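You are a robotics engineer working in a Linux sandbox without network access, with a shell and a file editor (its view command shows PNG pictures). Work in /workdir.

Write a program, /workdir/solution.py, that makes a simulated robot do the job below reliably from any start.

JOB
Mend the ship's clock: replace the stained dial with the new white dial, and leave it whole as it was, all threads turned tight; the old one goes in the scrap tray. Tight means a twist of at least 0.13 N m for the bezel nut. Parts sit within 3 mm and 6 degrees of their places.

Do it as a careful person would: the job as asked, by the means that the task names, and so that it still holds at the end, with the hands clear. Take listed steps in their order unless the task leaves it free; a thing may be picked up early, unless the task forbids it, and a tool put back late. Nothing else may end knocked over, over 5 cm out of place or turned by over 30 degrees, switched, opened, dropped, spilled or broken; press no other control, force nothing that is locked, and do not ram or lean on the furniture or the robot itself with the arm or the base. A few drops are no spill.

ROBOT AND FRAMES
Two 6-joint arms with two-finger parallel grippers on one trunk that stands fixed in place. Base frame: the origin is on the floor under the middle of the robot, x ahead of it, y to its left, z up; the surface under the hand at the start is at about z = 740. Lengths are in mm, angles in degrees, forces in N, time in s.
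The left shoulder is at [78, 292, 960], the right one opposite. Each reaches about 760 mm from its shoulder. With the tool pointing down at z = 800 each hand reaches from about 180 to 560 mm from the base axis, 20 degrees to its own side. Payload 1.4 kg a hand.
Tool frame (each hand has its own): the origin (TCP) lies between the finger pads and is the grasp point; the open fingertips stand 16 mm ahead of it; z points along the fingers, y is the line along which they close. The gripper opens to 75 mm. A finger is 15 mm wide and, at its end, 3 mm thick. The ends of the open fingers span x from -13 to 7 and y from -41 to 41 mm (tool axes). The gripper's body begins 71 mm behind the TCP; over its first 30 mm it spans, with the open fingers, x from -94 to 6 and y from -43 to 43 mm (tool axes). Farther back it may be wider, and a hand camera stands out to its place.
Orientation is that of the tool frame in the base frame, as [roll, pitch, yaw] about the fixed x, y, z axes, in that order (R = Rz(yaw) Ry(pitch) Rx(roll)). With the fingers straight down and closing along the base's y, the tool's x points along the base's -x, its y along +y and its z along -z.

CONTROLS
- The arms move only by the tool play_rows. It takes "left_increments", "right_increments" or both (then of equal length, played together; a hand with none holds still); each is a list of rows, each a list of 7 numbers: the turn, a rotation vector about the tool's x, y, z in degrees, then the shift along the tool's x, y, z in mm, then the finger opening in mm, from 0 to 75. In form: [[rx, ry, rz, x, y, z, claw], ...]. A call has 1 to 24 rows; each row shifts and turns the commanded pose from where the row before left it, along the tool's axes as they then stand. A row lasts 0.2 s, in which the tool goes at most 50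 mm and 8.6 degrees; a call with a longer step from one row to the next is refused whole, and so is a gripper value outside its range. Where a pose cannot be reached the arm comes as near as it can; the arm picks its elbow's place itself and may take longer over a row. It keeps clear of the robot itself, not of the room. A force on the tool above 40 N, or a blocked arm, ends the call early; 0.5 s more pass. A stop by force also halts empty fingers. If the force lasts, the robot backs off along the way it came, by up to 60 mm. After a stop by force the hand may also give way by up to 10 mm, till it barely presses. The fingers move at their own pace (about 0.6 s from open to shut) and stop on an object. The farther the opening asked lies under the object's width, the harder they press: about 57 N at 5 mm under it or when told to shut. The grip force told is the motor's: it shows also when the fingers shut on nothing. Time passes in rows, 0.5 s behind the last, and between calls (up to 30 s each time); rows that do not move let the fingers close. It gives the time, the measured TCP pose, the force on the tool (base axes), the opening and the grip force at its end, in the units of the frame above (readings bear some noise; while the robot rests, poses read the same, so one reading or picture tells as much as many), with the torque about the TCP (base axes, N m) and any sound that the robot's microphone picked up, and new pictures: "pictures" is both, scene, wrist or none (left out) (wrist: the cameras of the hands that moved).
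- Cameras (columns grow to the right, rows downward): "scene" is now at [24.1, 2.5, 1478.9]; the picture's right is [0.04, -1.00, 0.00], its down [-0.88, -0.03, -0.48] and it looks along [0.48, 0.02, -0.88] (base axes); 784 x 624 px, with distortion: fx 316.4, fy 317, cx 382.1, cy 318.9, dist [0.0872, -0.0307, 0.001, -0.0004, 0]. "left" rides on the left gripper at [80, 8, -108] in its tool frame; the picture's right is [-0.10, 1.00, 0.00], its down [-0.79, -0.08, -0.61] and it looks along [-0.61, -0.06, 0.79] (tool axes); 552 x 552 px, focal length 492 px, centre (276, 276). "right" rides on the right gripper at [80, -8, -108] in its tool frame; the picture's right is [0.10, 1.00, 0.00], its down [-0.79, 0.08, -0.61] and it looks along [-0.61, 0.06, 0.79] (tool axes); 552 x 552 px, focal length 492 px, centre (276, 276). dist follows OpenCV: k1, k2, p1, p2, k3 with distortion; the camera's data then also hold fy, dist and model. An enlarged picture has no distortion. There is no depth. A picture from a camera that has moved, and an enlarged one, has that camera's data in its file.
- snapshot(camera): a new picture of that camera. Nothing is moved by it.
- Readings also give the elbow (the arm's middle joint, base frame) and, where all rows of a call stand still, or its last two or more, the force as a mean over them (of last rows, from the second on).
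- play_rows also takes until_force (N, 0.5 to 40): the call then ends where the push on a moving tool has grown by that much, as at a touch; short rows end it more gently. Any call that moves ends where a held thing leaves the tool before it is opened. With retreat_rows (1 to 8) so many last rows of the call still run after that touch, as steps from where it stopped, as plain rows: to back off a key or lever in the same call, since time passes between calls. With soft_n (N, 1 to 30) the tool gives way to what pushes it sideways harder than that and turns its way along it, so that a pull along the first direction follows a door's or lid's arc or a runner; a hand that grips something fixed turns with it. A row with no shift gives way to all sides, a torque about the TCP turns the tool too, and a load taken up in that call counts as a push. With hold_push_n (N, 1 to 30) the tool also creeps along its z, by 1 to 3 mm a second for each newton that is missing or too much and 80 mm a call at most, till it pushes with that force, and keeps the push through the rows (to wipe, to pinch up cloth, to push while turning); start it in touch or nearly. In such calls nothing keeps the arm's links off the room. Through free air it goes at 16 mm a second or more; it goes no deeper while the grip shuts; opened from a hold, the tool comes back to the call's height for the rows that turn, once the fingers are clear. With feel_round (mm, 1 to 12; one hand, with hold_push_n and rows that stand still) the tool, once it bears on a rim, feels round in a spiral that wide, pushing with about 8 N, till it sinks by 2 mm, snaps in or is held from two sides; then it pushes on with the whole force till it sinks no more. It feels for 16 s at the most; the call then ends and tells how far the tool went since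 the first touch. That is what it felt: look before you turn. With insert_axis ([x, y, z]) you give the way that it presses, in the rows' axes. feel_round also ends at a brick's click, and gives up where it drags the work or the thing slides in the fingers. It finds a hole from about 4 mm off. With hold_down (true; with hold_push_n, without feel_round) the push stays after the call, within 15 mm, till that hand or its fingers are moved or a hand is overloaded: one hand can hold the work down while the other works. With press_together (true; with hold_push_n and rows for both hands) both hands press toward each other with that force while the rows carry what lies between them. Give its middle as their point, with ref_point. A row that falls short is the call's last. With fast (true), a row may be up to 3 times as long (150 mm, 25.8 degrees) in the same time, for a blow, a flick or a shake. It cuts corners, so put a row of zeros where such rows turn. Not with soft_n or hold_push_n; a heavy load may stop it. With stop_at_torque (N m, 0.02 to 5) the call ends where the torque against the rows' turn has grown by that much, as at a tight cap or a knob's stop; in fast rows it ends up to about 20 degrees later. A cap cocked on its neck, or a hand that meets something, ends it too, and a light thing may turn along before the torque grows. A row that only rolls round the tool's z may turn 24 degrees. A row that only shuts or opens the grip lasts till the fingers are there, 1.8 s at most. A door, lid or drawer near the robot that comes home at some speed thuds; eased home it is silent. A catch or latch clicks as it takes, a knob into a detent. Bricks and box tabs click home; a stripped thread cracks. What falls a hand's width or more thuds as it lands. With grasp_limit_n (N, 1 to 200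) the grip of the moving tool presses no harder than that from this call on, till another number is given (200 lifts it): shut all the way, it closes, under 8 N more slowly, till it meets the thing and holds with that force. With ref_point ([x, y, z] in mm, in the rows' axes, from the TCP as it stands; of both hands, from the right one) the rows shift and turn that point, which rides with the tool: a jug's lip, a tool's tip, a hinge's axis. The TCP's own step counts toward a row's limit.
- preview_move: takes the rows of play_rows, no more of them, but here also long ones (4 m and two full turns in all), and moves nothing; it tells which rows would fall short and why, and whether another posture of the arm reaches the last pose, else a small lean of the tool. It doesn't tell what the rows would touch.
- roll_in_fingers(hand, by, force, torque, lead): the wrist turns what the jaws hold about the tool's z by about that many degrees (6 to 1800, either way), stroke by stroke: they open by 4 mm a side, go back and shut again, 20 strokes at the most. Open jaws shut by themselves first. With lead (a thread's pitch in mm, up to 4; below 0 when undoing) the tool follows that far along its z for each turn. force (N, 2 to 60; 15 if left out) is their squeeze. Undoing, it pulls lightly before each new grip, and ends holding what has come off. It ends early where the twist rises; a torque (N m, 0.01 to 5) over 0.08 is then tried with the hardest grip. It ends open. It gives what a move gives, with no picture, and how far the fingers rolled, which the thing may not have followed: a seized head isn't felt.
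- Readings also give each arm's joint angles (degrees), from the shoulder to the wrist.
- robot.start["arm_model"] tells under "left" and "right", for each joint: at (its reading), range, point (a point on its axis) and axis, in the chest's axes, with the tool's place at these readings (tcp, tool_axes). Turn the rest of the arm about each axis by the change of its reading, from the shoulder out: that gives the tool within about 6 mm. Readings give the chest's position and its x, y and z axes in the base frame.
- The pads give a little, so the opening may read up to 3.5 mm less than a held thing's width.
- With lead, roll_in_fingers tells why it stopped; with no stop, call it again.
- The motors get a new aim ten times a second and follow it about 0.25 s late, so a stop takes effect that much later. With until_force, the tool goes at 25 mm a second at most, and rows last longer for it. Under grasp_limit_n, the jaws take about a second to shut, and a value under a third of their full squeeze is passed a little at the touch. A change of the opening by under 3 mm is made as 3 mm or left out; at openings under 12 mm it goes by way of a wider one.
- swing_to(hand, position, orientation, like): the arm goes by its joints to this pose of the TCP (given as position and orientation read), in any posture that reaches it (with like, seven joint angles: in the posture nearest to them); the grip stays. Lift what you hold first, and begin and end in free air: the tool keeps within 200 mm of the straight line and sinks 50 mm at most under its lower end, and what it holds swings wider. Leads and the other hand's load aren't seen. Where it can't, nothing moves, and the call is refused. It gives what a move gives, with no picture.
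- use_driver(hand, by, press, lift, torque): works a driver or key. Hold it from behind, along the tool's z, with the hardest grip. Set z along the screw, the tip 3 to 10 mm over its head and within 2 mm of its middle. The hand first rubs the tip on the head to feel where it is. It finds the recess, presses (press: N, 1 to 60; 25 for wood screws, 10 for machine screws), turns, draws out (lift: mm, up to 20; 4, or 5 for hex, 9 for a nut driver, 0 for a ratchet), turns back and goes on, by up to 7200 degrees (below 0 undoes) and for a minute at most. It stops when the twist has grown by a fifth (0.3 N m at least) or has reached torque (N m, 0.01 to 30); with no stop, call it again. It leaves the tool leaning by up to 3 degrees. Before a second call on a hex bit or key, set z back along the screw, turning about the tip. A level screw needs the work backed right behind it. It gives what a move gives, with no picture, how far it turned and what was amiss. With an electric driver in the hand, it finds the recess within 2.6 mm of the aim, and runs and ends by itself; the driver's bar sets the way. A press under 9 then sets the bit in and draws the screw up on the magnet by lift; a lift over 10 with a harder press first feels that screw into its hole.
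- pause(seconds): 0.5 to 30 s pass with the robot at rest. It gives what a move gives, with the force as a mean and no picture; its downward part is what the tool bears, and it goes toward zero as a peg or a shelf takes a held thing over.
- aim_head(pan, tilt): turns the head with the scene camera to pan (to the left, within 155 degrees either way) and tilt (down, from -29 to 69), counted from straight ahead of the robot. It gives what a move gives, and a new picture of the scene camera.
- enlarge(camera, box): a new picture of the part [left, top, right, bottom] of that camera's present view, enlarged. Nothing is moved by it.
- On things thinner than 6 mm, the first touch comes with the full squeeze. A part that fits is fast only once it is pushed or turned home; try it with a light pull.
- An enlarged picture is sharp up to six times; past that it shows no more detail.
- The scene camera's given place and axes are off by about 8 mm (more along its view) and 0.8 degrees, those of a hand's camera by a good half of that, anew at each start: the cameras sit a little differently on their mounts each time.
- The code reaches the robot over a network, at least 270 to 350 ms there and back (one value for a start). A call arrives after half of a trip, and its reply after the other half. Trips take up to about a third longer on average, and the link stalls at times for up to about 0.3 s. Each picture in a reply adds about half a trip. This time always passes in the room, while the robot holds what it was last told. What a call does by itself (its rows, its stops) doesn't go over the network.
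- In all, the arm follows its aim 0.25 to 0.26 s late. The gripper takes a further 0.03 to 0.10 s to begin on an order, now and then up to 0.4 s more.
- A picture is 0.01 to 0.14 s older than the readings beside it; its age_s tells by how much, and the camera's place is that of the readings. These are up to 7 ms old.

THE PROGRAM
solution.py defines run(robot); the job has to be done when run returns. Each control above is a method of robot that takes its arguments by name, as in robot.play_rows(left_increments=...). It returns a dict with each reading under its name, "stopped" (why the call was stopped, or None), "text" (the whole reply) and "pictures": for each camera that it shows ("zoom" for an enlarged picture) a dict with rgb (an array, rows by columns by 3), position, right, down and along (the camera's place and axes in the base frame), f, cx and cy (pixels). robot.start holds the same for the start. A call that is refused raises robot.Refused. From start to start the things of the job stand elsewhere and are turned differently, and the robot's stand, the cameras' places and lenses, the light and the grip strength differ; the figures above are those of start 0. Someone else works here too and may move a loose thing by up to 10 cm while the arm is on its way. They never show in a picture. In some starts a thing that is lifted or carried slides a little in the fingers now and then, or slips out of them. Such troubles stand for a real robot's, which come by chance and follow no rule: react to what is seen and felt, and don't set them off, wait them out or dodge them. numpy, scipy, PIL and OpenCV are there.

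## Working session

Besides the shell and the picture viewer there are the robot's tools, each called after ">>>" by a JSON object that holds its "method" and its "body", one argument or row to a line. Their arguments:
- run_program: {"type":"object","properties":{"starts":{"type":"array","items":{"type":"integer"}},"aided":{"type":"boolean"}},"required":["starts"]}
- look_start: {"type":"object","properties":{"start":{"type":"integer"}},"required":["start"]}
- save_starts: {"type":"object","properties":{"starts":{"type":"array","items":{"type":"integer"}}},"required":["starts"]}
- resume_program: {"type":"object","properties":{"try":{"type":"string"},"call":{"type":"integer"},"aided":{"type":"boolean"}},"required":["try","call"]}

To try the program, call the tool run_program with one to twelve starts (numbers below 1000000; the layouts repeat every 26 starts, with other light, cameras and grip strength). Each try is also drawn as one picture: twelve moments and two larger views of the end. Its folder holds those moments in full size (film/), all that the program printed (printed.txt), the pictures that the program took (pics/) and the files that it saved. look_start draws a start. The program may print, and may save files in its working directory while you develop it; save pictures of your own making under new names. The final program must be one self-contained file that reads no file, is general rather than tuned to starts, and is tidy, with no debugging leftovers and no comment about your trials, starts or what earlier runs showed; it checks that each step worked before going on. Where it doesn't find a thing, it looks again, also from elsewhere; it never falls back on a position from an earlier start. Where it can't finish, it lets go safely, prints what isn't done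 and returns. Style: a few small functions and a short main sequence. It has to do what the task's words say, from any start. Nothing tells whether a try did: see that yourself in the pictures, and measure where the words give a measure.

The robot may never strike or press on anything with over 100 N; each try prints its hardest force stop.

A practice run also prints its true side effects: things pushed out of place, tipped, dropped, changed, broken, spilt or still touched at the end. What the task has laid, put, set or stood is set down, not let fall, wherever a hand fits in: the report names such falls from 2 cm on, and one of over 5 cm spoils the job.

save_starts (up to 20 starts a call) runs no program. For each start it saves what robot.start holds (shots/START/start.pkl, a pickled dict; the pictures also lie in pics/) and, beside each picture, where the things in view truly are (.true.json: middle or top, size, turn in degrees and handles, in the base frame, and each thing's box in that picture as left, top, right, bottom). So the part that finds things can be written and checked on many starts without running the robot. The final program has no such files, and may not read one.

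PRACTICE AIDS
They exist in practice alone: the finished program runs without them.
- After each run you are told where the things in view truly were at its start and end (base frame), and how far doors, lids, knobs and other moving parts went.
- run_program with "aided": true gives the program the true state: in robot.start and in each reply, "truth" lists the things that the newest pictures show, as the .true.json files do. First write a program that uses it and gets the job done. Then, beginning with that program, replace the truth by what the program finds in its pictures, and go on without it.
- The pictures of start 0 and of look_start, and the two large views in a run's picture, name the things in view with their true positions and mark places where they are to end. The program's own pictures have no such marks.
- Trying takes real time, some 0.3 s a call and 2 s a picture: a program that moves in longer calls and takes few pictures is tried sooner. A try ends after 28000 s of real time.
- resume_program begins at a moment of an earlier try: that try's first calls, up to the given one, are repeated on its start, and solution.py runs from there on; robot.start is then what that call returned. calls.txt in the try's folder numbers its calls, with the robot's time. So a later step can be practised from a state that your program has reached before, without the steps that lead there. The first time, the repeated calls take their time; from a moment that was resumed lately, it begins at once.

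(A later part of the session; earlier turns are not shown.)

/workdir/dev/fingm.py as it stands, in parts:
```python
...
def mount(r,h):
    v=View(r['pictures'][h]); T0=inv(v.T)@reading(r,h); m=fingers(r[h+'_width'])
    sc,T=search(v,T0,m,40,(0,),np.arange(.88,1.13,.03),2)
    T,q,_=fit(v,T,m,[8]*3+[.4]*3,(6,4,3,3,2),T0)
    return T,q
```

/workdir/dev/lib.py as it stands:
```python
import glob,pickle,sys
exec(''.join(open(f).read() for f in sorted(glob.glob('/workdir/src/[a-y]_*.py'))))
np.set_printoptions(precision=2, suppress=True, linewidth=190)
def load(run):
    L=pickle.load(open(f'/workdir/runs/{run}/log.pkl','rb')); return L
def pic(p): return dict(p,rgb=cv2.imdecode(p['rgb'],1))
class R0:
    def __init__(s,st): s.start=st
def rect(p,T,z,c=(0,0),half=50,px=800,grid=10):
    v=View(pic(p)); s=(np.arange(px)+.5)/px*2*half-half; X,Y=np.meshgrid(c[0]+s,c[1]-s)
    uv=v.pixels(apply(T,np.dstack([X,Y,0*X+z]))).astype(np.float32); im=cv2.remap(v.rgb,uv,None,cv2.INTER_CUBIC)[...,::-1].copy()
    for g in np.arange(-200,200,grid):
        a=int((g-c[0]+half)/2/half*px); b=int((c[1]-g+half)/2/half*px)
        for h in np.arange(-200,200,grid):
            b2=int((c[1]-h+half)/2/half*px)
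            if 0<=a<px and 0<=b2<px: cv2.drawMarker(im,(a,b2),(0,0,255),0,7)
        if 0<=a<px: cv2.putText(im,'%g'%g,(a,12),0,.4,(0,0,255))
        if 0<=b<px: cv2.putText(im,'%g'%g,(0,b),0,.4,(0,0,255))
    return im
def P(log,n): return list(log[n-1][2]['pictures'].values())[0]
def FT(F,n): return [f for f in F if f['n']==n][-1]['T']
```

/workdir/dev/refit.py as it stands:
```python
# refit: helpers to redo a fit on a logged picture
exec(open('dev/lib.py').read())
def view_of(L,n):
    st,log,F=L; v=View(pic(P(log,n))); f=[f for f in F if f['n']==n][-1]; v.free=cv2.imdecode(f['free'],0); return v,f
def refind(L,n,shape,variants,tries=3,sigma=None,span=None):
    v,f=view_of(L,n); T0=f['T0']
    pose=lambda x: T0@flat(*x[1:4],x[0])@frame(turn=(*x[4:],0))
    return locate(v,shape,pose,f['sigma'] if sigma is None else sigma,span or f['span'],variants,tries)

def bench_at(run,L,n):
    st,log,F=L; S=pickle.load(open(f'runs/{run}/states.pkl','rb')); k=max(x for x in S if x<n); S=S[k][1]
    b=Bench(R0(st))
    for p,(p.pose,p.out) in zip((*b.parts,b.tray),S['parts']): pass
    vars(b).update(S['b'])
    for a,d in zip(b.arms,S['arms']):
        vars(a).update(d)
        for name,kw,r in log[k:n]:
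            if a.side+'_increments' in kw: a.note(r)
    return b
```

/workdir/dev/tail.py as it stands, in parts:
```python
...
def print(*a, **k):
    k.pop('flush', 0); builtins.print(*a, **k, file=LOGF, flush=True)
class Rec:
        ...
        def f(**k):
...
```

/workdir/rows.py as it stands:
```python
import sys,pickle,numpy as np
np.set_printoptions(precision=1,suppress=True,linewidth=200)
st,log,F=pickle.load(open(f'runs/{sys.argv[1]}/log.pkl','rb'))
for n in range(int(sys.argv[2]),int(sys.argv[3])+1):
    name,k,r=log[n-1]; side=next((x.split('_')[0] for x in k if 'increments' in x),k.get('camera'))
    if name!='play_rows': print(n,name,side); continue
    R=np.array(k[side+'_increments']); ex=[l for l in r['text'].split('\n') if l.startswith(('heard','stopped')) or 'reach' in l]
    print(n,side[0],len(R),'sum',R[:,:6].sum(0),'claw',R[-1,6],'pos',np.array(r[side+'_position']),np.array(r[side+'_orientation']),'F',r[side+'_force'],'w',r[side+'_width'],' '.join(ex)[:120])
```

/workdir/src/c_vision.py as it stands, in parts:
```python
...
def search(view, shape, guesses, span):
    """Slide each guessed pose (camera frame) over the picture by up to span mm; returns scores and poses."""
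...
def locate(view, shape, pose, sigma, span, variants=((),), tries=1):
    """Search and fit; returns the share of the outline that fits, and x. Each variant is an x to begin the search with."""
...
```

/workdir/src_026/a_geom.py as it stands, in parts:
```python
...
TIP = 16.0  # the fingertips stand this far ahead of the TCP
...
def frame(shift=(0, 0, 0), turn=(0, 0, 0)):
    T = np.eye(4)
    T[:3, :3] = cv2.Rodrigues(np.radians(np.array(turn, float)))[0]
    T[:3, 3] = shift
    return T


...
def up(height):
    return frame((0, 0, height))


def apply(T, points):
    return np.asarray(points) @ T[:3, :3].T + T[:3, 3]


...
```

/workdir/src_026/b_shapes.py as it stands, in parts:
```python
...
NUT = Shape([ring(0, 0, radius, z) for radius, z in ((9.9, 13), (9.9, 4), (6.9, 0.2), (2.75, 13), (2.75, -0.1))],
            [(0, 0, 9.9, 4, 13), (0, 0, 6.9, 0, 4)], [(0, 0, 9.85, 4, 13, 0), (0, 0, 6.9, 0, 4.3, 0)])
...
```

```bash
cd /workdir; awk '/STEP 3/{p=1} /STEP 4/{p=0} p' runs/027_start1/log.txt | grep -v "fit@" | cut -c1-200 | head -20; awk '/STEP 10/{p=1} p' runs/027_start1/log.txt | cut -c1-215 | grep -v "fit@.*q=0.[789]" | head -90
```

```text
[116 366s 1241r] STEP 3 take_off bezel
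[123 380s 1271r] take bezel rel[-0.3   0.52  0.   -0.    0.   -0.  ] h=0.0 tip [434.65  52.8   71.56] head -80.2 z [ 0.17 -0.44] aim-read [-2.77 -0.07 -1.3 ] F [0.54, -0.83, 0.95] T [-0.02, -0.16, -0.
[124 382s 1283r]   lift rows 6 [-0.29 -0.4   7.2  -1.13  0.22 -0.87] h=8.2 F [-3.5, 2.5, -5.1]
[125 386s 1303r]   lift rows 18 [ 0.26 -0.12  7.54 -1.75 -0.1  -1.08] h=9.0 F [-0.6, 0.1, -6.9]
[126 390s 1321r]   lift rows 17 [ 0.34 -0.13  7.64 -1.79 -0.22 -1.18] h=9.1 F [1.3, -0.9, -6.3]
[127 395s 1340r]   lift rows 17 [ 0.06 -0.16  7.84 -1.84 -0.14 -1.19] h=9.4 F [0.0, 1.5, -6.8]
[128 399s 1358r]   lift rows 17 [ 0.56 -0.31  7.95 -1.74 -0.31 -1.25] h=9.4 F [-1.4, 2.0, -7.0]
take_off: the bezel does not come up
[136 411s 1397r] gauge bezel -> [ 0.01  0.21 -0.14  0.03 -0.04 -0.28] tip [479.22  67.18 145.3 ] head -29.3 z [ 5.3  -3.32] aim-read [-4.66  1.79 -5.04] F [-3.0, 1.67, -0.33] T [-0.02, 0.01, 0.02] w 7
[136 411s 1397r] SEEK bezel [488.96  63.14 784.  ] yaw -110 tilt 0 home [('glazed bezel', [473, 69, 800], -109, 0), ('bezel nut', [393, -11, 746], -31, 0), ('bezel nut', [480, 194, 746], -31, 0), ('be
[143 425s 1426r] take bezel rel[ 0.47  0.47  0.01 -0.    0.   -0.  ] h=0.0 tip [464.53 113.99  70.13] head 25.4 z [-0.11 -0.95] aim-read [-3.24 -0.92 -1.42] F [-3.82, 1.89, 0.82] T [-0.02, -0.07, 0.05
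[144 427s 1439r]   lift rows 6 [-0.7  -0.76 11.03 -0.78  0.23 -0.08] h=11.7 F [-0.5, 0.7, -3.8]
[145 432s 1458r]   lift rows 19 [-1.48 -0.46 21.93 -0.99  0.44 -0.15] h=22.8 F [1.1, -1.5, -2.5]
[145 432s 1458r] lift bezel rel[-1.48 -0.46 21.93 -0.99  0.44 -0.15] h=22.8 tip [464.8  115.86  93.06] head 25.2 z [-0.89 -0.2 ] aim-read [-0.55 -1.77 10.63] F [1.1, -1.5, -2.5] T [0.17, 0.1, -0.01] w
[151 444s 1494r] release bezel
[152 444s 1496r] DONE [('clock case', [487, 64, 783], -109, 0), ('glazed bezel', [344, 212, 756], -157, 0), ('bezel nut', [393, -11, 746], -31, 0), ('bezel nut', [480, 194, 746], -31, 0), ('bezel nut'
[482 1126s 3549r] STEP 10 install bezel
[489 1141s 3570r] take bezel rel[ -85.92 -171.9   -46.22   -0.07    0.13  -46.92] h=-46.1 tip [367.38 257.87  24.33] head -7.2 z [ 0.17 -0.65] aim-read [-2.18 -1.22 -0.67] F [1.47, -0.58, 1.24] T [0.04, 0.02, 0.02] 
[490 1143s 3576r]   lift rows 6 [ -88.   -173.51  -33.65   -0.79    0.25  -46.66] h=-33.0 F [0.5, 0.0, -3.4]
[491 1148s 3585r]   lift rows 19 [ -89.9  -172.27  -18.72   -0.77    0.76  -46.56] h=-17.9 F [-0.2, -0.3, -2.6]
[491 1148s 3585r] lift bezel rel[ -89.9  -172.27  -18.72   -0.77    0.76  -46.56] h=-17.9 tip [368.09 261.35  52.73] head -6.9 z [0.11 0.26] aim-read [-0.78 -3.97  6.57] F [-0.2, -0.3, -2.6] T [0.16, 0.0, 0.0] w 6.3
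[498 1158s 3617r] guide bezel rel[-1.33 -4.06 21.17 -1.47 -0.04 -0.19] h=22.4 tip [450.94 108.37  92.85] head 39.8 z [ 0.09 -0.87] aim-read [ 3.22 -8.61 12.91] F [-0.7, -0.1, -2.7] T [0.14, 0.14, -0.04] w 6.3 57.5
[501 1164s 3635r] guide bezel rel[ 0.51 -0.86 21.2  -0.42 -0.18  0.02] h=21.6 tip [452.84 105.63  91.59] head 40.0 z [ 1.23 -1.4 ] aim-read [ 3.28 -9.08 12.6 ] F [-1.1, -0.5, -2.3] T [0.17, 0.14, -0.03] w 6.3 56.8
[504 1171s 3653r] guide bezel rel[ 0.92  0.79 19.16  0.21  0.15 -0.09] h=19.3 tip [454.04 104.75  89.1 ] head 39.9 z [ 2.01 -1.4 ] aim-read [ 2.77 -8.7  12.5 ] F [1.1, -0.4, -4.1] T [0.11, 0.1, 0.02] w 6.3 56.7
[504 1171s 3653r] hover bezel rel[ 0.92  0.79 19.16  0.21  0.15 -0.09] h=19.3 tip [454.04 104.75  89.1 ] head 39.9 z [ 2.01 -1.4 ] aim-read [ 2.77 -8.7  12.5 ] F [1.1, -0.4, -4.1] T [0.11, 0.1, 0.02] w 6.3 56.7
[508 1183s 3697r] guide bezel rel[-0.05 -0.43 11.9   0.14  0.15  0.15] h=12.0 tip [453.04 105.94  81.87] head 40.1 z [ 2.27 -1.19] aim-read [ 3.13 -9.51 11.61] F [-4.9, 1.3, -2.8] T [0.12, 0.07, 0.03] w 6.3 57.1
[512 1195s 3751r] guide bezel rel[-0.07 -0.15  3.51  0.64  0.42  0.54] h=4.0 tip [452.7  105.51  73.41] head 40.4 z [ 2.83 -1.42] aim-read [ 3.89 -8.56 10.7 ] F [-0.8, 0.0, -2.3] T [0.13, 0.11, 0.04] w 6.3 56.7
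[516 1207s 3803r] guide bezel rel[ 0.15 -0.09  0.86  0.59 -0.52  0.55] h=1.3 tip [452.77 105.61  70.63] head 40.4 z [ 3.25 -1.82] aim-read [ 4.49 -8.24  7.04] F [1.8, 0.3, 0.0] T [0.2, 0.13, 0.1] w 6.3 57.1
[516 1207s 3803r] lower bezel -> True rel[ 0.15 -0.09  0.86  0.59 -0.52  0.55] h=1.3 tip [452.77 105.61  70.63] head 40.4 z [ 3.25 -1.82] aim-read [ 4.49 -8.24  7.04] F [1.8, 0.3, 0.0] T [0.2, 0.13, 0.1] w 6.3 57.1
[518 1213s 3817r] release bezel
[520 1213s 3822r] gauge bezel -> [ 0.09 -0.18  0.28  0.19 -0.03  0.46] tip [453.91 106.71  83.03] head 40.7 z [ 2.72 -1.6 ] aim-read [-0.86 -2.15  5.09] F [0.2, -0.4, -0.3] T [0.0, -0.02, 0.01] w 17.1 0.0
[520 1213s 3822r] DONE [('clock case', [485, 65, 783], -109, 0), ('glazed bezel', [471, 70, 800], -110, 0), ('bezel nut', [393, -11, 746], -31, 0), ('bezel nut', [480, 194, 746], -31, 0), ('bezel nut', [364, 73, 746
[520 1213s 3822r] STEP 11 screw_on bezel nut
[528 1238s 3863r]   touch tip [399.59 -14.93   2.56] head 48.4 z [15.33 16.74] aim-read [ -1.66  -3.87 -12.82] F [-1.0, -0.3, 6.0] T [0.02, 0.05, 0.01] w 29.7 0.0
[529 1240s 3866r] take bezel nut rel[ 41.54 -92.45 -81.29   0.41  -0.58 -61.6 ] h=-81.3 tip [400.77 -14.15   2.56] head 48.3 z [15.68 16.93] aim-read [ -2.26  -5.17 -12.72] F [-0.88, -1.06, 3.48] T [0.0, 0.05, 0.0] 
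[530 1243s 3872r]   lift rows 9 [ 42.67 -93.72 -62.19   0.47  -1.52 -61.62] h=-62.2 F [0.2, -0.2, -1.1]
[530 1243s 3872r] lift bezel nut rel[ 42.67 -93.72 -62.19   0.47  -1.52 -61.62] h=-62.2 tip [399.22 -14.74  21.64] head 48.2 z [15.08 16.37] aim-read [ 2.16 -0.41  2.74] F [0.2, -0.2, -1.1] T [0.06, -0.01, 0.01] w 1
      fit@537 q=0.69 n=817 [-0.02 -0.05  0.01 -0.11 -0.04  0.07 -0.01 -0.13 -0.01]
[537 1253s 3905r] guide bezel nut rel[  2.14  -1.19  11.66   0.11  -0.97 -75.87] h=11.7 tip [499.89  -8.98  95.53] head 33.2 z [19.18 12.85] aim-read [ 1.78 -2.99 -2.45] F [-0.7, -0.7, -0.2] T [0.01, -0.01, -0.02] w
[540 1259s 3927r] guide bezel nut rel[ -0.1    1.1    7.31  -0.16   0.08 -75.94] h=7.3 tip [502.7   -7.68  91.2 ] head 33.1 z [19.69 13.41] aim-read [ 0.98 -2.87 -0.22] F [1.7, 0.7, -0.3] T [0.02, -0.05, -0.02] w 18
[543 1266s 3955r] guide bezel nut rel[  0.66   0.4    5.84  -0.81  -0.02 -75.88] h=5.8 tip [501.84  -8.32  89.73] head 33.2 z [19.43 13.51] aim-read [ 1.3  -2.43  0.46] F [1.7, 1.0, -0.6] T [0.01, -0.03, -0.02] w 18
[543 1266s 3955r] hover bezel nut rel[  0.66   0.4    5.84  -0.81  -0.02 -75.88] h=5.8 tip [501.84  -8.32  89.73] head 33.2 z [19.43 13.51] aim-read [ 1.3  -2.43  0.46] F [1.7, 1.0, -0.6] T [0.01, -0.03, -0.02] w 18
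[547 1278s 4066r] guide bezel nut rel[ -2.16   2.87   5.84  -0.74   1.06 -76.18] h=5.8 tip [504.99  -6.34  89.76] head 33.3 z [20.13 14.41] aim-read [-1.78 -4.12 -7.65] F [1.6, 0.6, 1.0] T [-0.02, 0.0, -0.02] w 18.5
[551 1291s 4162r] guide bezel nut rel[ -4.68   4.6    5.95  -1.22   1.4  -75.45] h=6.0 tip [507.6   -4.66  89.89] head 33.4 z [20.45 14.93] aim-read [ -4.66  -5.07 -12.97] F [-1.8, -0.9, 1.8] T [-0.04, 0.02, 0.01] w
[551 1291s 4162r] lower bezel nut -> False rel[ -4.68   4.6    5.95  -1.22   1.4  -75.45] h=6.0 tip [507.6   -4.66  89.89] head 33.4 z [20.45 14.93] aim-read [ -4.66  -5.07 -12.97] F [-1.8, -0.9, 1.8] T [-0.04, 0.02
[552 1296s 4191r]   lift rows 9 [ -3.94   4.5   23.64  -1.1    0.44 -75.54] h=23.6 F [0.0, -0.9, -0.5]
[552 1296s 4191r] lift bezel nut rel[ -3.94   4.5   23.64  -1.1    0.44 -75.54] h=23.6 tip [507.29  -5.28 107.57] head 33.3 z [19.84 14.4 ] aim-read [ 0.59 -0.08  4.16] F [0.0, -0.9, -0.5] T [0.02, -0.01, 0.03] w 18
[558 1304s 4242r] guide bezel nut rel[  0.08  -1.33  14.04   0.74  -0.44 -75.78] h=14.0 tip [500.2   -7.    97.98] head 33.2 z [20.02 12.7 ] aim-read [ 0.47 -1.23 -2.03] F [-3.2, -1.0, 0.1] T [-0.02, 0.06, 0.0] w 18
[561 1311s 4278r] guide bezel nut rel[ -0.79  -1.01   8.15   0.06  -0.01 -75.7 ] h=8.2 tip [500.92  -6.49  92.1 ] head 33.2 z [20.21 12.94] aim-read [ 0.31 -1.62 -1.26] F [-0.2, -0.4, -0.6] T [0.02, -0.01, 0.02] w 1
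[564 1317s 4307r] guide bezel nut rel[ -0.06   0.17   6.     0.63   0.27 -75.79] h=6.0 tip [501.72  -7.61  89.96] head 33.0 z [20.63 12.53] aim-read [ 0.41 -1.7   0.46] F [0.3, -0.1, -0.1] T [0.01, 0.03, -0.05] w 18
[564 1317s 4307r] hover bezel nut rel[ -0.06   0.17   6.     0.63   0.27 -75.79] h=6.0 tip [501.72  -7.61  89.96] head 33.0 z [20.63 12.53] aim-read [ 0.41 -1.7   0.46] F [0.3, -0.1, -0.1] T [0.01, 0.03, -0.05] w 18
[568 1330s 4397r] guide bezel nut rel[  1.57  -0.48   0.43   0.17  -0.8  -76.47] h=0.4 tip [500.63  -8.68  84.38] head 32.7 z [20.3  12.42] aim-read [-0.2  -0.61 -2.89] F [0.4, 1.0, -2.8] T [-0.02, -0.04, -0.04] w 1
[568 1330s 4397r] lower bezel nut -> True rel[  1.57  -0.48   0.43   0.17  -0.8  -76.47] h=0.4 tip [500.63  -8.68  84.38] head 32.7 z [20.3  12.42] aim-read [-0.2  -0.61 -2.89] F [0.4, 1.0, -2.8] T [-0.02, -0.04, -0
[570 1336s 4421r] release bezel nut
[572 1336s 4430r] gauge bezel nut -> [ 0.28  0.23  4.73 -0.6  -0.04 -0.  ] tip [502.36  -7.25 100.41] head 32.9 z [19.89 12.12] aim-read [-1.1  -0.47  2.76] F [5.6, 4.6, -0.7] T [0.01, -0.02, -0.07] w 30.4 0.2
[578 1357s 4482r] approach bezel nut tip [501.34  -8.24  87.47] head -258.1 z [-6.44 22.52] aim-read [ 0.67 -4.01 -4.36] F [-2.9, -1.3, -0.1] T [0.01, -0.02, 0.05] w 30.4 0.0
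[579 1363s 4509r]   stroke True [500.93  -4.06  89.98] -259 30.4 
[581 1370s 4542r]   stroke True [499.04  -3.42  89.6 ] -258 30.1 
[582 1375s 4566r]   stroke True [500.1   -3.44  89.56] -258 30.1 
[583 1381s 4596r]   stroke True [499.27  -3.7   90.83] -258 30.4 
[584 1387s 4629r]   stroke True [500.49  -3.21  89.77] -258 29.7 
[586 1395s 4661r]   stroke True [500.19  -4.9   88.96] -259 30.1 
[587 1401s 4691r]   stroke True [499.07  -4.54  88.75] -258 29.7 
[588 1407s 4724r]   stroke True [499.01  -3.81  87.65] -258 30.4 
[589 1413s 4757r]   stroke True [500.44  -3.76  87.79] -258 30.1 
[591 1420s 4802r]   stroke True [499.17  -3.64  87.07] -258 29.7 
[592 1426s 4834r]   stroke True [498.37  -3.75  87.04] -258 30.4 
[593 1432s 4871r]   stroke True [499.1   -4.72  86.37] -258 29.7 
[594 1438s 4901r]   stroke True [499.99  -3.07  87.49] -259 30.1 
[596 1446s 4937r]   stroke True [499.19  -3.4   86.02] -258 30.4 
[597 1451s 4970r]   stroke True [499.61  -3.01  85.65] -258 29.7 
[598 1457s 4998r]   stroke True [498.42  -3.53  85.71] -258 30.1 
   [599 play_rows] stopped in row 5 (right hand): the torque grew by the amount asked; the commanded pose is now the measured one
[599 1459s 5010r]   stroke False [505.39  -5.27  86.47] 30 18.5 stopped in row 5 (right hand): the torque grew by the amount asked; the commanded pose is now the measured one
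[600 1463s 5019r]   stroke True [499.23  -5.16  83.11] -257 30.4 
   [602 play_rows] stopped in row 6 (right hand): the torque grew by the amount asked; the commanded pose is now the measured one
[602 1467s 5045r]   stroke False [500.57  -5.67  83.16] 86 18.2 stopped in row 6 (right hand): the torque grew by the amount asked; the commanded pose is now the measured one
[603 1471s 5055r]   stroke True [499.51  -6.    82.3 ] -258 30.1 
[603 1471s 5055r] tighten bezel nut -> True tip [499.51  -6.    82.3 ] head -258.4 z [-4.99 24.44] aim-read [ 1.31 -0.59 -0.3 ] F [-9.2, -4.3, 0.4] T [-0.03, 0.03, -0.05] w 30.1 0.1
[606 1472s 5068r] gauge bezel nut -> [ 0.22 -0.4  -0.25  0.45 -0.16  0.  ] tip [498.15  -8.09 102.  ] head -258.7 z [-5.32 24.08] aim-read [1.65 1.33 4.99] F [0.9, -1.2, -0.5] T [0.02, -0.01, 0.0] w 30.1 0.0
[606 1472s 5068r] DONE [('clock case', [485, 65, 783], -110, 0), ('bezel nut', [493, -3, 822], -93, 0), ('bezel nut', [480, 194, 746], -31, 0), ('bezel nut', [364, 73, 746], 112, 0)] [ 501.35   -7.78  816.     -0.  
[606 1472s 5068r] STEP 12 screw_on bezel nut
[614 1496s 5116r]   touch tip [489.85 189.92   1.64] head -11.2 z [22.9  -4.42] aim-read [-5.7  -5.97 -7.19] F [-3.0, 1.1, 4.5] T [-0.08, -0.01, -0.03] w 30.1 0.1
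[615 1497s 5120r] take bezel nut rel[-58.11 -78.74 -82.25   0.05  -0.03 -61.38] h=-82.3 tip [489.73 189.27   1.74] head -11.3 z [22.85 -4.61] aim-read [-5.6  -5.37 -7.29] F [-1.65, 0.92, 3.19] T [-0.02, 0.12, -0.02]
[616 1500s 5129r]   lift rows 8 [-60.92 -78.97 -66.66  -0.4   -0.14 -61.1 ] h=-66.7 F [5.0, -0.7, -2.9]
[616 1500s 5129r] lift bezel nut rel[-60.92 -78.97 -66.66  -0.4   -0.14 -61.1 ] h=-66.7 tip [490.49 191.97  17.33] head -11.0 z [22.56 -4.25] aim-read [-1.07 -3.63  6.24] F [5.0, -0.7, -2.9] T [-0.03, 0.08, -0.06] w
      fit@620 q=0.64 n=365 [ 0.02 -0.   -0.04  0.02  0.19 -0.01 -0.09  0.05 -0.03]
      fit@620 q=0.69 n=363 [ 0.11 -0.5  -2.4   0.01  0.04  0.1   0.31  0.14 -0.04]
      fit@623 q=0.66 n=636 [ 0.04  0.01 -0.02  0.02 -0.05 -0.02  0.1   0.08 -0.11]
      fit@623 q=0.69 n=634 [ 0.3  -0.53 -1.07  0.03 -0.11  0.03  0.28  0.25 -0.1 ]
[623 1510s 5171r] guide bezel nut rel[  1.03  -3.46   7.76  -0.75  -1.21 -72.14] h=7.8 tip [538.3  109.2   91.78] head -22.3 z [21.65 -9.1 ] aim-read [-2.25 -5.9   5.81] F [-0.8, -0.1, -0.2] T [-0.01, 0.01, 0.0] w 1
      fit@625 q=0.69 n=96 [-0.01  0.    0.01 -0.01 -0.09  0.08]
      fit@626 q=0.69 n=600 [ 0.07 -1.05 -0.79  0.08 -0.06  0.02  0.17  0.31 -0.14]
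[626 1516s 5196r] guide bezel nut rel[  0.62   0.52  10.03   0.04  -0.17 -71.94] h=10.0 tip [542.11 108.24  94.07] head -22.0 z [22.87 -8.99] aim-read [-2.81 -5.64  5.86] F [-0.3, 0.3, -0.2] T [0.02, -0.01, -0.03] w
      fit@628 q=0.69 n=96 [-0.05  0.06  0.02 -0.    0.01 -0.22]
      fit@629 q=0.68 n=607 [ 0.01 -0.01 -0.01  0.06 -0.01 -0.01  0.05  0.07 -0.05]
[629 1523s 5224r] guide bezel nut rel[  0.04  -1.02   8.63  -0.11   0.42 -71.91] h=8.6 tip [540.78 109.29  92.67] head -21.9 z [23.02 -8.58] aim-read [-1.94 -6.13  4.81] F [-1.4, 0.6, -0.2] T [-0.01, -0.03, -0.02] w
[629 1523s 5224r] hover bezel nut rel[  0.04  -1.02   8.63  -0.11   0.42 -71.91] h=8.6 tip [540.78 109.29  92.67] head -21.9 z [23.02 -8.58] aim-read [-1.94 -6.13  4.81] F [-1.4, 0.6, -0.2] T [-0.01, -0.03, -0.02] w
      fit@633 q=0.67 n=585 [-0.01 -0.   -0.01 -0.02 -0.03  0.01  0.11  0.    0.04]
[633 1535s 5291r] guide bezel nut rel[ -0.12  -0.25   1.24  -0.47   0.53 -70.71] h=1.2 tip [541.69 109.18  85.3 ] head -21.6 z [23.82 -8.79] aim-read [-2.44 -6.08  3.53] F [-1.6, 0.9, 0.0] T [0.03, 0.04, 0.04] w 18.
[633 1535s 5291r] lower bezel nut -> True rel[ -0.12  -0.25   1.24  -0.47   0.53 -70.71] h=1.2 tip [541.69 109.18  85.3 ] head -21.6 z [23.82 -8.79] aim-read [-2.44 -6.08  3.53] F [-1.6, 0.9, 0.0] T [0.03, 0.04, 0.0
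[635 1542s 5314r] release bezel nut
      fit@636 q=0.66 n=510 [-0.01 -0.   -0.03 -0.03  0.07 -0.08 -0.1   0.08  0.02]
[637 1542s 5323r] gauge bezel nut -> [ 1.06  1.18  4.81 -1.12  0.17  0.01] tip [543.39 112.21  95.66] head -21.6 z [23.21 -8.91] aim-read [-2.04 -3.68  8.  ] F [-0.3, 0.1, -0.9] T [-0.08, -0.02, -0.01] w 30.1 0.1
      fit@639 q=0.66 n=200 [-0.01  0.01  0.05 -0.06 -0.15  0.07  0.23  0.05 -0.08]
[643 1565s 5374r] approach bezel nut tip [539.15 109.98  84.15] head 50.4 z [ 8.97 11.9 ] aim-read [-4.57 -6.69  1.02] F [2.0, -1.0, 0.3] T [0.01, 0.03, 0.01] w 30.1 0.0
```

```bash
cd /workdir; awk '/^\[637 /{p=1} p' runs/027_start1/log.txt | cut -c1-200 | head -48; python ov.py 027_start1 4 330 636 637 639 641 645 650 655 660 2>&1 | tail -3
```

```text
[637 1542s 5323r] gauge bezel nut -> [ 1.06  1.18  4.81 -1.12  0.17  0.01] tip [543.39 112.21  95.66] head -21.6 z [23.21 -8.91] aim-read [-2.04 -3.68  8.  ] F [-0.3, 0.1, -0.9] T [-0.08, -0.02, -0.01
      fit@639 q=0.66 n=200 [-0.01  0.01  0.05 -0.06 -0.15  0.07  0.23  0.05 -0.08]
      fit@639 q=0.84 n=204 [-2.71 -1.09 -0.19  0.06 -0.18 -0.11 -0.04 -0.02  0.05]
      fit@641 q=0.72 n=282 [ 0.09  0.01 -0.02  0.06  0.07  0.   -0.04  0.13 -0.19]
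      fit@641 q=0.74 n=281 [ 0.62  0.11  0.58  0.    0.04  0.02 -0.02  0.03 -0.01]
[643 1565s 5374r] approach bezel nut tip [539.15 109.98  84.15] head 50.4 z [ 8.97 11.9 ] aim-read [-4.57 -6.69  1.02] F [2.0, -1.0, 0.3] T [0.01, 0.03, 0.01] w 30.1 0.0
[644 1570s 5420r]   stroke True [526.81 103.49  82.37] 47 30.1 
      fit@645 q=0.19 n=353 [-0.01  0.07  0.07 -0.53 -0.07  0.21  0.38  0.25 -0.15]
      fit@645 q=0.22 n=545 [-24.11  -5.97   3.2    0.3    1.88   1.02   0.07  -0.01   0.23]
screw_on: the clock is not in its place
      fit@648 q=0.98 n=103 [ 7.44 -4.47 -7.03 -0.03 -0.05 -0.11]
      fit@649 q=0.29 n=1169 [ 1.27  0.07  2.62  1.76 -0.67  3.96  4.19 -0.46 -0.61]
      fit@651 q=0.66 n=1296 [-33.02 -10.78  92.31]
      fit@651 q=0.66 n=1295 [ 0.02 -0.01  0.01]
      fit@653 q=0.91 n=103 [ 7.28 -4.53 -7.07  0.05 -0.03 -0.09]
      fit@654 q=0.61 n=1094 [ 1.27 -0.87  4.31 -0.17  0.56 -0.17 -1.63 -0.2  -0.49]
      fit@656 q=0.58 n=1017 [-0.07 -0.03  0.05 -0.11  0.01  0.16  0.26  0.1   0.09]
      fit@656 q=0.59 n=1018 [-1.3   0.17  0.62 -0.06  0.04  0.12  0.18  0.13 -0.01]
      fit@657 q=0.72 n=142 [ 0.   -0.32 -0.89  0.79  0.14 -0.19]
[657 1595s 5484r] gauge bezel nut -> [0.8  0.51 0.79 0.01 0.24 0.  ] tip [529.1  109.3  115.83] head -25.8 z [ 8.21 -3.33] aim-read [-6.01 -5.42 -7.09] F [-3.55, 1.64, -0.01] T [0.02, 0.06, 0.01] w 74
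[657 1595s 5484r] SEEK bezel nut [649.84  48.8  816.79] yaw -142 tilt 0 home [('bezel nut', [637, 56, 822], -4, 0), ('bezel nut', [524, 102, 827], -100, 0), ('bezel nut', [364, 73, 746], 112, 0)]
screw_on: a nut is out of reach
      fit@660 q=0.99 n=103 [ 7.61 -4.23 -7.09 -0.02 -0.07 -0.15]
      fit@661 q=0.60 n=1079 [-1.69 -0.52  0.51  0.38 -0.14 -0.01 -0.41  0.48  0.54]
      fit@663 q=0.57 n=960 [ 0.04  0.01  0.05 -0.2   0.07  0.17  0.25 -0.07 -0.07]
      fit@663 q=0.59 n=958 [ 0.91  1.06  1.15 -0.14  0.09  0.15  0.21 -0.29  0.04]
      fit@664 q=0.69 n=143 [-0.    0.01  1.24  0.38 -0.   -0.54]
[664 1608s 5517r] gauge bezel nut -> [-0.74 -1.    0.38  0.32  0.44 -0.  ] tip [528.3  109.15 107.3 ] head -25.9 z [ 7.38 -2.85] aim-read [-5.99 -5.96  0.42] F [1.78, -0.64, -0.06] T [0.01, 0.04, 0.04
[664 1608s 5517r] SEEK bezel nut [650.83  46.63 816.38] yaw -144 tilt 0 home [('bezel nut', [637, 56, 822], -4, 0), ('bezel nut', [524, 102, 827], -100, 0), ('bezel nut', [364, 73, 746], 112, 0)]
screw_on: a nut is out of reach
      fit@667 q=0.94 n=103 [ 7.38 -3.84 -7.25 -0.03 -0.03 -0.1 ]
      fit@668 q=0.60 n=1097 [ 1.24  0.02  0.13  0.18 -0.1  -0.17 -0.33  0.1  -0.52]
      fit@670 q=0.56 n=956 [-0.06  0.01 -0.   -0.21  0.08  0.1   0.12 -0.16  0.16]
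      fit@670 q=0.58 n=956 [-0.76  1.24  0.22 -0.13  0.05  0.12  0.19 -0.24  0.05]
      fit@671 q=0.75 n=143 [-0.   -0.26 -0.48  2.38  0.13 -0.29]
[671 1621s 5547r] gauge bezel nut -> [ 0.5   0.23  2.38  0.07  0.31 -0.  ] tip [527.93 108.31 105.45] head -25.7 z [ 7.12 -2.93] aim-read [-4.88 -4.81  2.45] F [3.17, -1.28, -0.62] T [0.0, 0.05, 0.07]
[671 1621s 5547r] SEEK bezel nut [650.71  47.97 818.38] yaw -143 tilt 0 home [('bezel nut', [637, 56, 822], -4, 0), ('bezel nut', [524, 102, 827], -100, 0), ('bezel nut', [364, 73, 746], 112, 0)]
screw_on: a nut is out of reach
      fit@674 q=0.95 n=103 [ 7.32 -1.74 -7.35 -0.22  0.08  0.01]
      fit@675 q=0.61 n=1083 [-1.13  0.13 -0.61  0.18 -0.17 -0.38 -0.13  0.1   0.43]
      fit@677 q=0.55 n=948 [ 0.03  0.04  0.01 -0.33  0.01  0.1   0.2   0.01 -0.02]
      fit@677 q=0.60 n=949 [ 0.33  2.45  0.42 -0.24 -0.09  0.16  0.43 -0.3   0.07]
      fit@678 q=0.76 n=143 [-0.    0.11  0.85  0.17 -0.08 -0.54]
[678 1634s 5577r] gauge bezel nut -> [-0.59 -0.62  0.17  0.38  0.39 -0.  ] tip [523.25 107.91 106.64] head -26.0 z [ 6.95 -3.02] aim-read [-1.34 -5.    2.64] F [-2.44, 0.97, -0.17] T [0.01, -0.05, -0.
[678 1634s 5577r] SEEK bezel nut [648.62  45.6  816.17] yaw -143 tilt 0 home [('bezel nut', [637, 56, 822], -4, 0), ('bezel nut', [524, 102, 827], -100, 0), ('bezel nut', [364, 73, 746], 112, 0)]
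screw_on: a nut is out of reach
      fit@681 q=0.94 n=103 [ 7.31 -2.91 -7.02 -0.19  0.03 -0.05]
      fit@682 q=0.59 n=1133 [ 0.67  0.18 -0.53  0.65  0.18 -0.19 -0.09  0.65 -0.39]
```

```bash
cd /workdir; python rows.py 027_start1 642 644 | cut -c1-200 | head -60; python - <<'E'
import pickle
st,log,F=pickle.load(open('runs/027_start1/log.pkl','rb'))[:3]
print(log[643][2]['text'][:1500])
E
python ov.py 027_start1 3 420 636 637 639 641 645 654
```

```text
642 l 5 sum [-0.2  0.3  0.2  4.5 -0.5  7.5] claw 30.0 pos [532.6 110.4 845.5] [ 178.4   13.9 -130.6] F [0.3, -0.9, 0.5] w 30.1 
643 l 5 sum [-0.2 -0.1  0.2  1.   0.7  5.2] claw 30.0 pos [530.9 112.  837.6] [ 177.9   13.9 -130.9] F [2.0, -1.0, 0.3] w 30.1 
644 l 17 sum [  0.7  -0.3  -1.2 -13.5  -0.8   2.1] claw 30.0 pos [519.1 105.6 836.3] [ 176.6   11.1 -134.5] F [-9.6, 2.2, -1.2] w 30.1 
time_s: 1570.4
left_position: [519.1, 105.6, 836.3]
left_orientation: [176.6, 11.1, -134.5]
left_force: [-9.6, 2.2, -1.2]
left_wrist_torque: [0.01, 0.06, -0.07]
left_width: 30.1
left_grip_force: 0.0
left_joint angles: [22.2, 64.6, 0.0, 37.3, 77.0, 101.5, 67.9]
left_elbow: [299.0, 202.0, 1073.1]
right_position: [278.2, -364.3, 992.8]
right_orientation: [177.1, -0.7, -179.2]
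right_force: [-1.2, -1.0, 0.7]
right_wrist_torque: [-0.02, -0.07, 0.01]
right_width: 30.1
right_grip_force: 0.1
right_joint angles: [-15.3, 0.9, 0.0, 101.1, 79.6, 87.4, -16.0]
right_elbow: [82.9, -306.0, 1224.0]
left joints allow a turn about the tool's z of: [10.0, -40.0]
chest position: [0.0, -0.1, 960.0]
chest axes: [[1.0, 0.0, 0.0], [0.0, 1.0, 0.0001], [0.0, -0.0001, 1.0]]
head pan, tilt: [0.1, 55.1]
```

View /workdir/tmp/a.png

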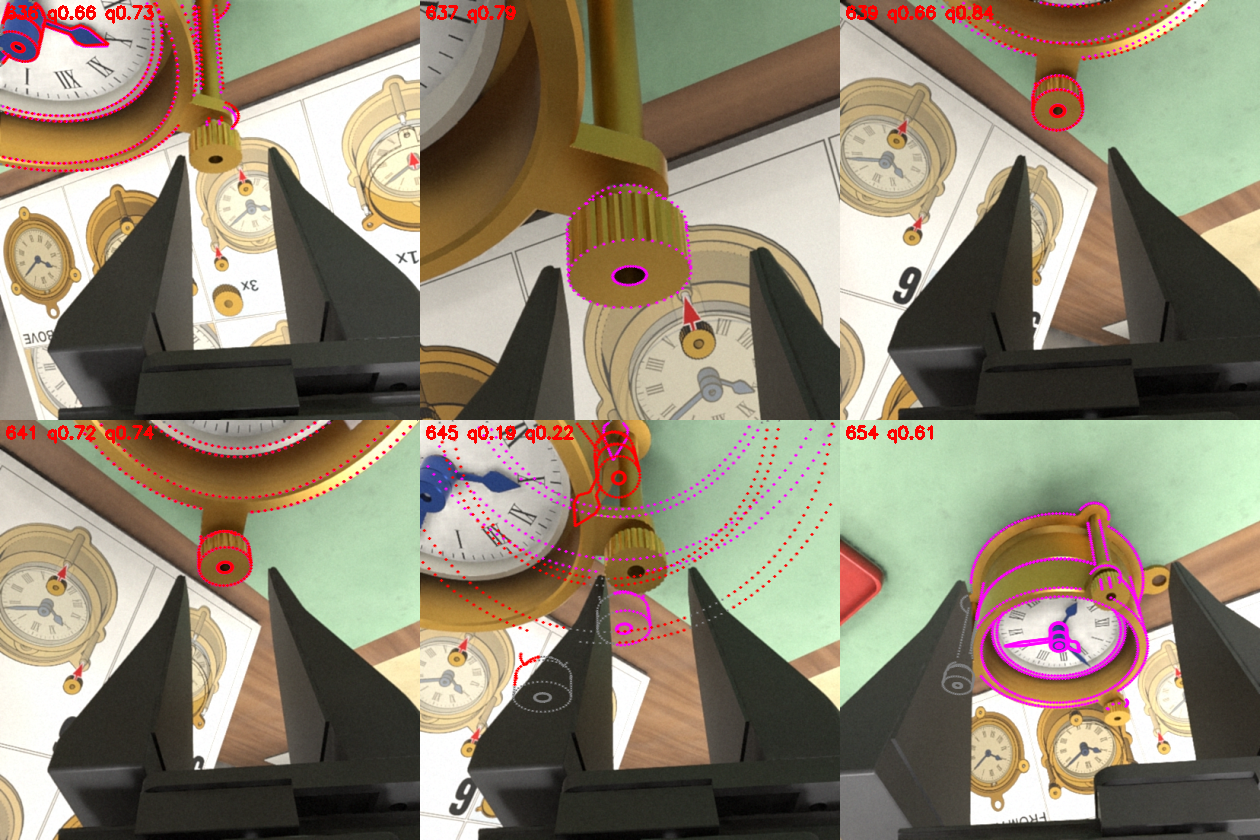

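```bash
cd /workdir; cat > dev/n1.py <<'E'
exec(open('dev/refit.py').read())
run='027_start1'; L=load(run); st,log,F=L
for n in (636,639,641,645):
    b=bench_at(run,L,n); arm=b.arms[0]; v,f=view_of(L,n); f=[f for f in F if f['n']==n][0]
    nutT=f['T']@up(5)@b.nuts[1].home   # camera frame
    q,x=locate(v,NUT,lambda x:nutT@frame(x[:3],(*x[3:],0)),[20,20,20,2,2],25,[(0,0,z) for z in (-10,0,10,20)],4)
    T=arm.mount@nutT@frame(x[:3],(*x[3:],0))
    print(n,'q %.2f'%q,x,'nut foot in tool',T[:3,3],'expected',(arm.mount@nutT)[:3,3],'tip in nut frame',apply(inv(T),(0,0,TIP)))
# the same for the other nuts' strokes: tip in the clock frame by fit
a=log[643][1]['left_increments']; print(np.array(a).round(1))
E
python dev/n1.py
```

```text
636 q 0.89 [ 0.22  3.01 -2.65 -0.09 -0.01] nut foot in tool [ 6.64 -4.35 32.05] expected [ 8.19 -4.19 28.35] tip in nut frame [-4.22 -0.94 17.37]
639 q 0.91 [-0.58  0.22 -0.97 -0.21 -0.14] nut foot in tool [16.34 -2.01 50.09] expected [16.68 -2.02 48.99] tip in nut frame [-7.08  0.39 37.19]
641 q 0.76 [ 1.   -0.41  0.76 -0.31 -0.31] nut foot in tool [ 8.63 -0.3  33.85] expected [ 7.79 -0.35 34.87] tip in nut frame [-3.45  0.74 19.51]
645 q 0.42 [ 13.59 -14.61 -13.87  -0.06  -0.07] nut foot in tool [11.71 -2.8  28.69] expected [ -9.03 -10.52  18.65] tip in nut frame [-8.83  1.34 15.04]
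[[  0.    0.    0.    0.    0.    0.    0. ]
 [  6.   -0.5  18.8  -9.    1.8   5.3   0. ]
 [  5.3  -0.1  19.9  -0.4   1.6   0.3   0. ]
 [  5.3  -0.1  19.9  -0.5   1.4   0.2   0. ]
 [  5.3  -0.1  19.9  -0.6   1.4   0.1   0. ]
 [  5.3  -0.1  19.8  -0.7   1.4   0.1   0. ]
 [  5.3  -0.1  19.8  -0.8   1.5   0.    0. ]
 [  5.3  -0.1  19.8  -0.8   1.7  -0.    0. ]
 [  0.    0.    0.    0.    0.    0.    0. ]
 [  0.    0.    0.    0.    0.    0.   30. ]
 [ -5.3   0.1 -19.8  -0.8  -1.9  -3.7  30. ]
 [ -5.3   0.1 -19.8   0.2  -1.7   0.1  30. ]
 [ -5.3   0.1 -19.8   0.2  -1.5   0.1  30. ]
 [ -5.3   0.1 -19.9   0.1  -1.5  -0.   30. ]
 [ -5.3   0.1 -19.9  -0.1  -1.5  -0.1  30. ]
 [ -5.3   0.1 -19.9  -0.2  -1.6  -0.1  30. ]
 [ -5.3   0.1 -19.9  -0.2  -1.8  -0.2  30. ]]
```

```bash
cd /workdir; cat > dev/strokes.py <<'E'
import re,glob,sys
for run in sorted(glob.glob('runs/%s_start*'%sys.argv[1])):
    L=[l for l in open(run+'/log.txt') if 'fit@' not in l]; o=[]
    for i,l in enumerate(L):
        m=re.search(r'STEP \d+ (\w)',l)
        if m: step=m.group(1)
        m=re.search(r'approach bezel nut tip \[(.*?)\].* z \[(.*?)\] aim-read \[(.*?)\]',l)
        if m:
            nom=82 if step=='u' else 87; f=lambda s:[float(x) for x in s.split()]
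            z=[f(re.search(r'stroke \w+ \[(.*?)\]',k).group(1))[2] for k in L[i+1:i+4] if 'stroke' in k]
            lean=sum(x*x for x in f(m.group(2)))**.5
            o.append('%s L%.0f a%+.0f s%+.0f>%s'%(step,lean,f(m.group(1))[2]-nom,f(m.group(3))[2],','.join('%+.0f'%(x-nom) for x in z)))
    print(run[5:].replace('start',''),' | '.join(o[:7]))
E
python dev/strokes.py '02[157]'
```

```text
021_1 u L25 a+2 s-1>+2,+2,+3 | u L20 a+4 s-1>+4,+4,+3 | u L0 a-0 s-2>-4,-3,-2
021_17 u L6 a-2 s+3>-3,-1,-2 | u L20 a+1 s+1>+3,+3,+1 | u L0 a-0 s-3>-3,-2,-2 | s L7 a-2 s+1>-5,-5,-6 | s L18 a+4 s-1>-1,+1,+2 | s L0 a-1 s-3>-2,-3,-3
021_3 u L6 a+0 s-1>-2,-2,-2
021_4 u L0 a+1 s-2>-1,-0,+1 | u L0 a-1 s-2>-1,-1,-0 | u L0 a+0 s-2>-1,-2,-1 | s L0 a+0 s-5>+1,+1,-0 | s L0 a-0 s-6>-2,-2,-2 | s L0 a-1 s-2>-4,-4,-3
021_6 u L0 a+1 s-2>-1,-0,-2 | u L0 a+1 s-0>-1,-1,-0 | u L1 a+1 s-1>-1,+0,-0 | s L1 a-0 s+2>-8,-9,-8 | s L1 a+1 s-3>-1,-3,-2 | s L0 a+1 s-1>-1,-2,-1
021_8 u L0 a+1 s-2>-2,-2,-1 | u L0 a+0 s-1>-0,+0,+0 | u L0 a+1 s-2>-1,-0,+0 | s L1 a+2 s-0>-5,-6,-7 | s L0 a+0 s-2>-1,-1,-2 | s L0 a+0 s-2>-3,-3,-3
025_10 u L1 a+1 s-3>-2,-1,-2 | u L1 a+1 s-3>-2,-0,-1 | u L0 a+0 s-2>-1,-1,+1
025_12 u L15 a-2 s+0>+4,+1,+3 | u L0 a+0 s-3>-1,-0,+1 | u L0 a-2 s-2>-0,+0,+1 | s L15 a-6 s+4>-1,-1,-1 | s L0 a-0 s-4>-1,-2,-2 | s L0 a+1 s-2>-3,-3,-4
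025_13 u L11 a-1 s+1>+3,+2,+2 | u L0 a+1 s-2>-1,-2,-1 | u L0 a-1 s-1>-1,-0,-1
025_14 u L0 a-1 s-2>-1,-0,+1 | u L0 a+1 s-1>-1,-1,+1 | u L0 a-0 s-1>-1,-1,-1 | s L0 a-0 s-2>-4,-5,-6 | s L0 a-0 s-2>-1,-2,-1 | s L1 a+2 s-3>+0,+1,+0
025_15 u L1 a-0 s-2>-1,-2,-0 | u L0 a-1 s-2>-1,-1,-0 | u L0 a+1 s-1>-1,-1,-0
025_18 u L0 a+0 s-4>-2,-2,-1 | u L1 a-1 s-1>-2,-2,-1 | u L0 a-1 s-1>-0,-1,+1 | s L1 a-1 s+1>-7,-7,-8 | s L1 a-2 s-2>-2,-3,-4 | s L1 a+1 s-2>-2,-1,-2
025_19 u L0 a+2 s-3>-1,-1,-1 | u L6 a+2 s-4>-2,-1,-1 | u L1 a+1 s-3>-1,-0,+0
025_2 u L0 a+0 s-2>-3,-2,-0 | u L0 a+1 s-2>-1,-0,+0 | u L0 a-1 s-1>-2,-2,-2
025_22 u L6 a+1 s-3>-1,-2,-0 | u L1 a+1 s-4>+2,+2,+2 | u L0 a+0 s-4>+1,+1,+2
025_24 u L0 a-1 s-3>-2,-1,-0 | u L0 a-1 s-3>+0,+1,+1 | u L0 a-0 s-2>+1,+2,+2
025_5 u L0 a-1 s-3>-1,-1,-0 | u L6 a+0 s-4>-2,-2,-1 | u L0 a-1 s-2>-0,+1,+0 | s L0 a-1 s-0>-4,-5,-5 | s L0 a-2 s-3>-4,-5,-6 | s L0 a-2 s-2>-1,-2,-2
025_9 u L6 a+1 s+1>-2,-2,-1 | u L0 a-0 s-3>-0,-0,+1 | u L0 a+0 s-3>-1,-0,+0
027_1 u L25 a-2 s+1>+1,+0,+1 | u L19 a+1 s-2>+2,+1,+2 | u L0 a+2 s-2>-3,-4,-2 | s L23 a+0 s-4>+3,+3,+3 | s L15 a-3 s+1>-5
027_13 u L11 a+0 s-2>+2,+2,+1 | u L0 a-1 s-2>-2,-2,-1 | u L1 a-1 s-1>-1,-1,-0 | s L11 a-1 s+5>-4 | s L0 a+0 s-0>-7 | s L0 a-0 s-3>-2
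027_14 u L0 a+1 s-3>-1,-1,-0 | u L0 a-0 s-2>-1,+1,+0 | u L0 a+1 s-1>+2,-0,+1 | s L0 a-0 s-2>-5,-4,-5 | s L0 a-1 s-1>-0,-1,-1 | s L2 a+2 s-0>-2,-2,-2
027_15 u L0 a+0 s-3>-1,-2,-0 | u L0 a-0 s-2>-0,-1,+1 | u L0 a+1 s-4>+0,+0,+1
027_16 u L24 a+0 s-1>+2,+2,+2 | u L11 a+1 s-2>+0,-0,+2 | u L0 a-2 s-0>-3,-2,-2
027_17 u L6 a-1 s-2>-2,-2,-1 | u L18 a+4 s-3>+1,-2,-2 | u L0 a-2 s-2>-1,-0,+0 | s L7 a-2 s+1>-3,-3,-3 | s L18 a-4 s+0>+1,-0,-2 | s L0 a-0 s-3>-2,-2,-3
027_19 u L0 a+3 s-2>-2,-2,-1 | u L0 a+4 s-1>+4 | u L0 a+6 s-5>+7 | u L6 a-0 s-0>-4,-5,-5 | u L0 a+1 s-3>-2,-1,-1
027_2 u L6 a+0 s-4>-3,-3,-1 | u L0 a-0 s-2>-1,-0,-0 | u L0 a-0 s-2>-0,+0,-1
027_21 u L6 a-3 s+1>-2,-2,-1 | u L10 a-3 s-0>+1,+2,+2 | u L0 a-0 s+0>-2,-2,-2 | s L6 a+6 s-4>-4,-4,-5 | s L6 a-2 s+2>-5,-6,-8 | s L0 a+1 s-2>-3,-4,-5
027_22 u L6 a-0 s-2>-1,-1,+0 | u L0 a+1 s-6>+3,+3,+4 | u L0 a+0 s-7>+4,+4,+5
027_24 u L0 a-1 s-3>-1,-1,-0 | u L0 a-0 s-3>-0,+0,+0 | u L0 a+0 s-3>+0,+2,+2
027_6 u L0 a+1 s-2>-1,-2,-1 | u L0 a+1 s-2>-1,-0,+2 | u L0 a+1 s-2>-1,-1,-0 | s L0 a-1 s-1>-4,-4,-4 | s L0 a+2 s-2>-2,-2,-3 | s L0 a-0 s-2>-2,-0,-1
```

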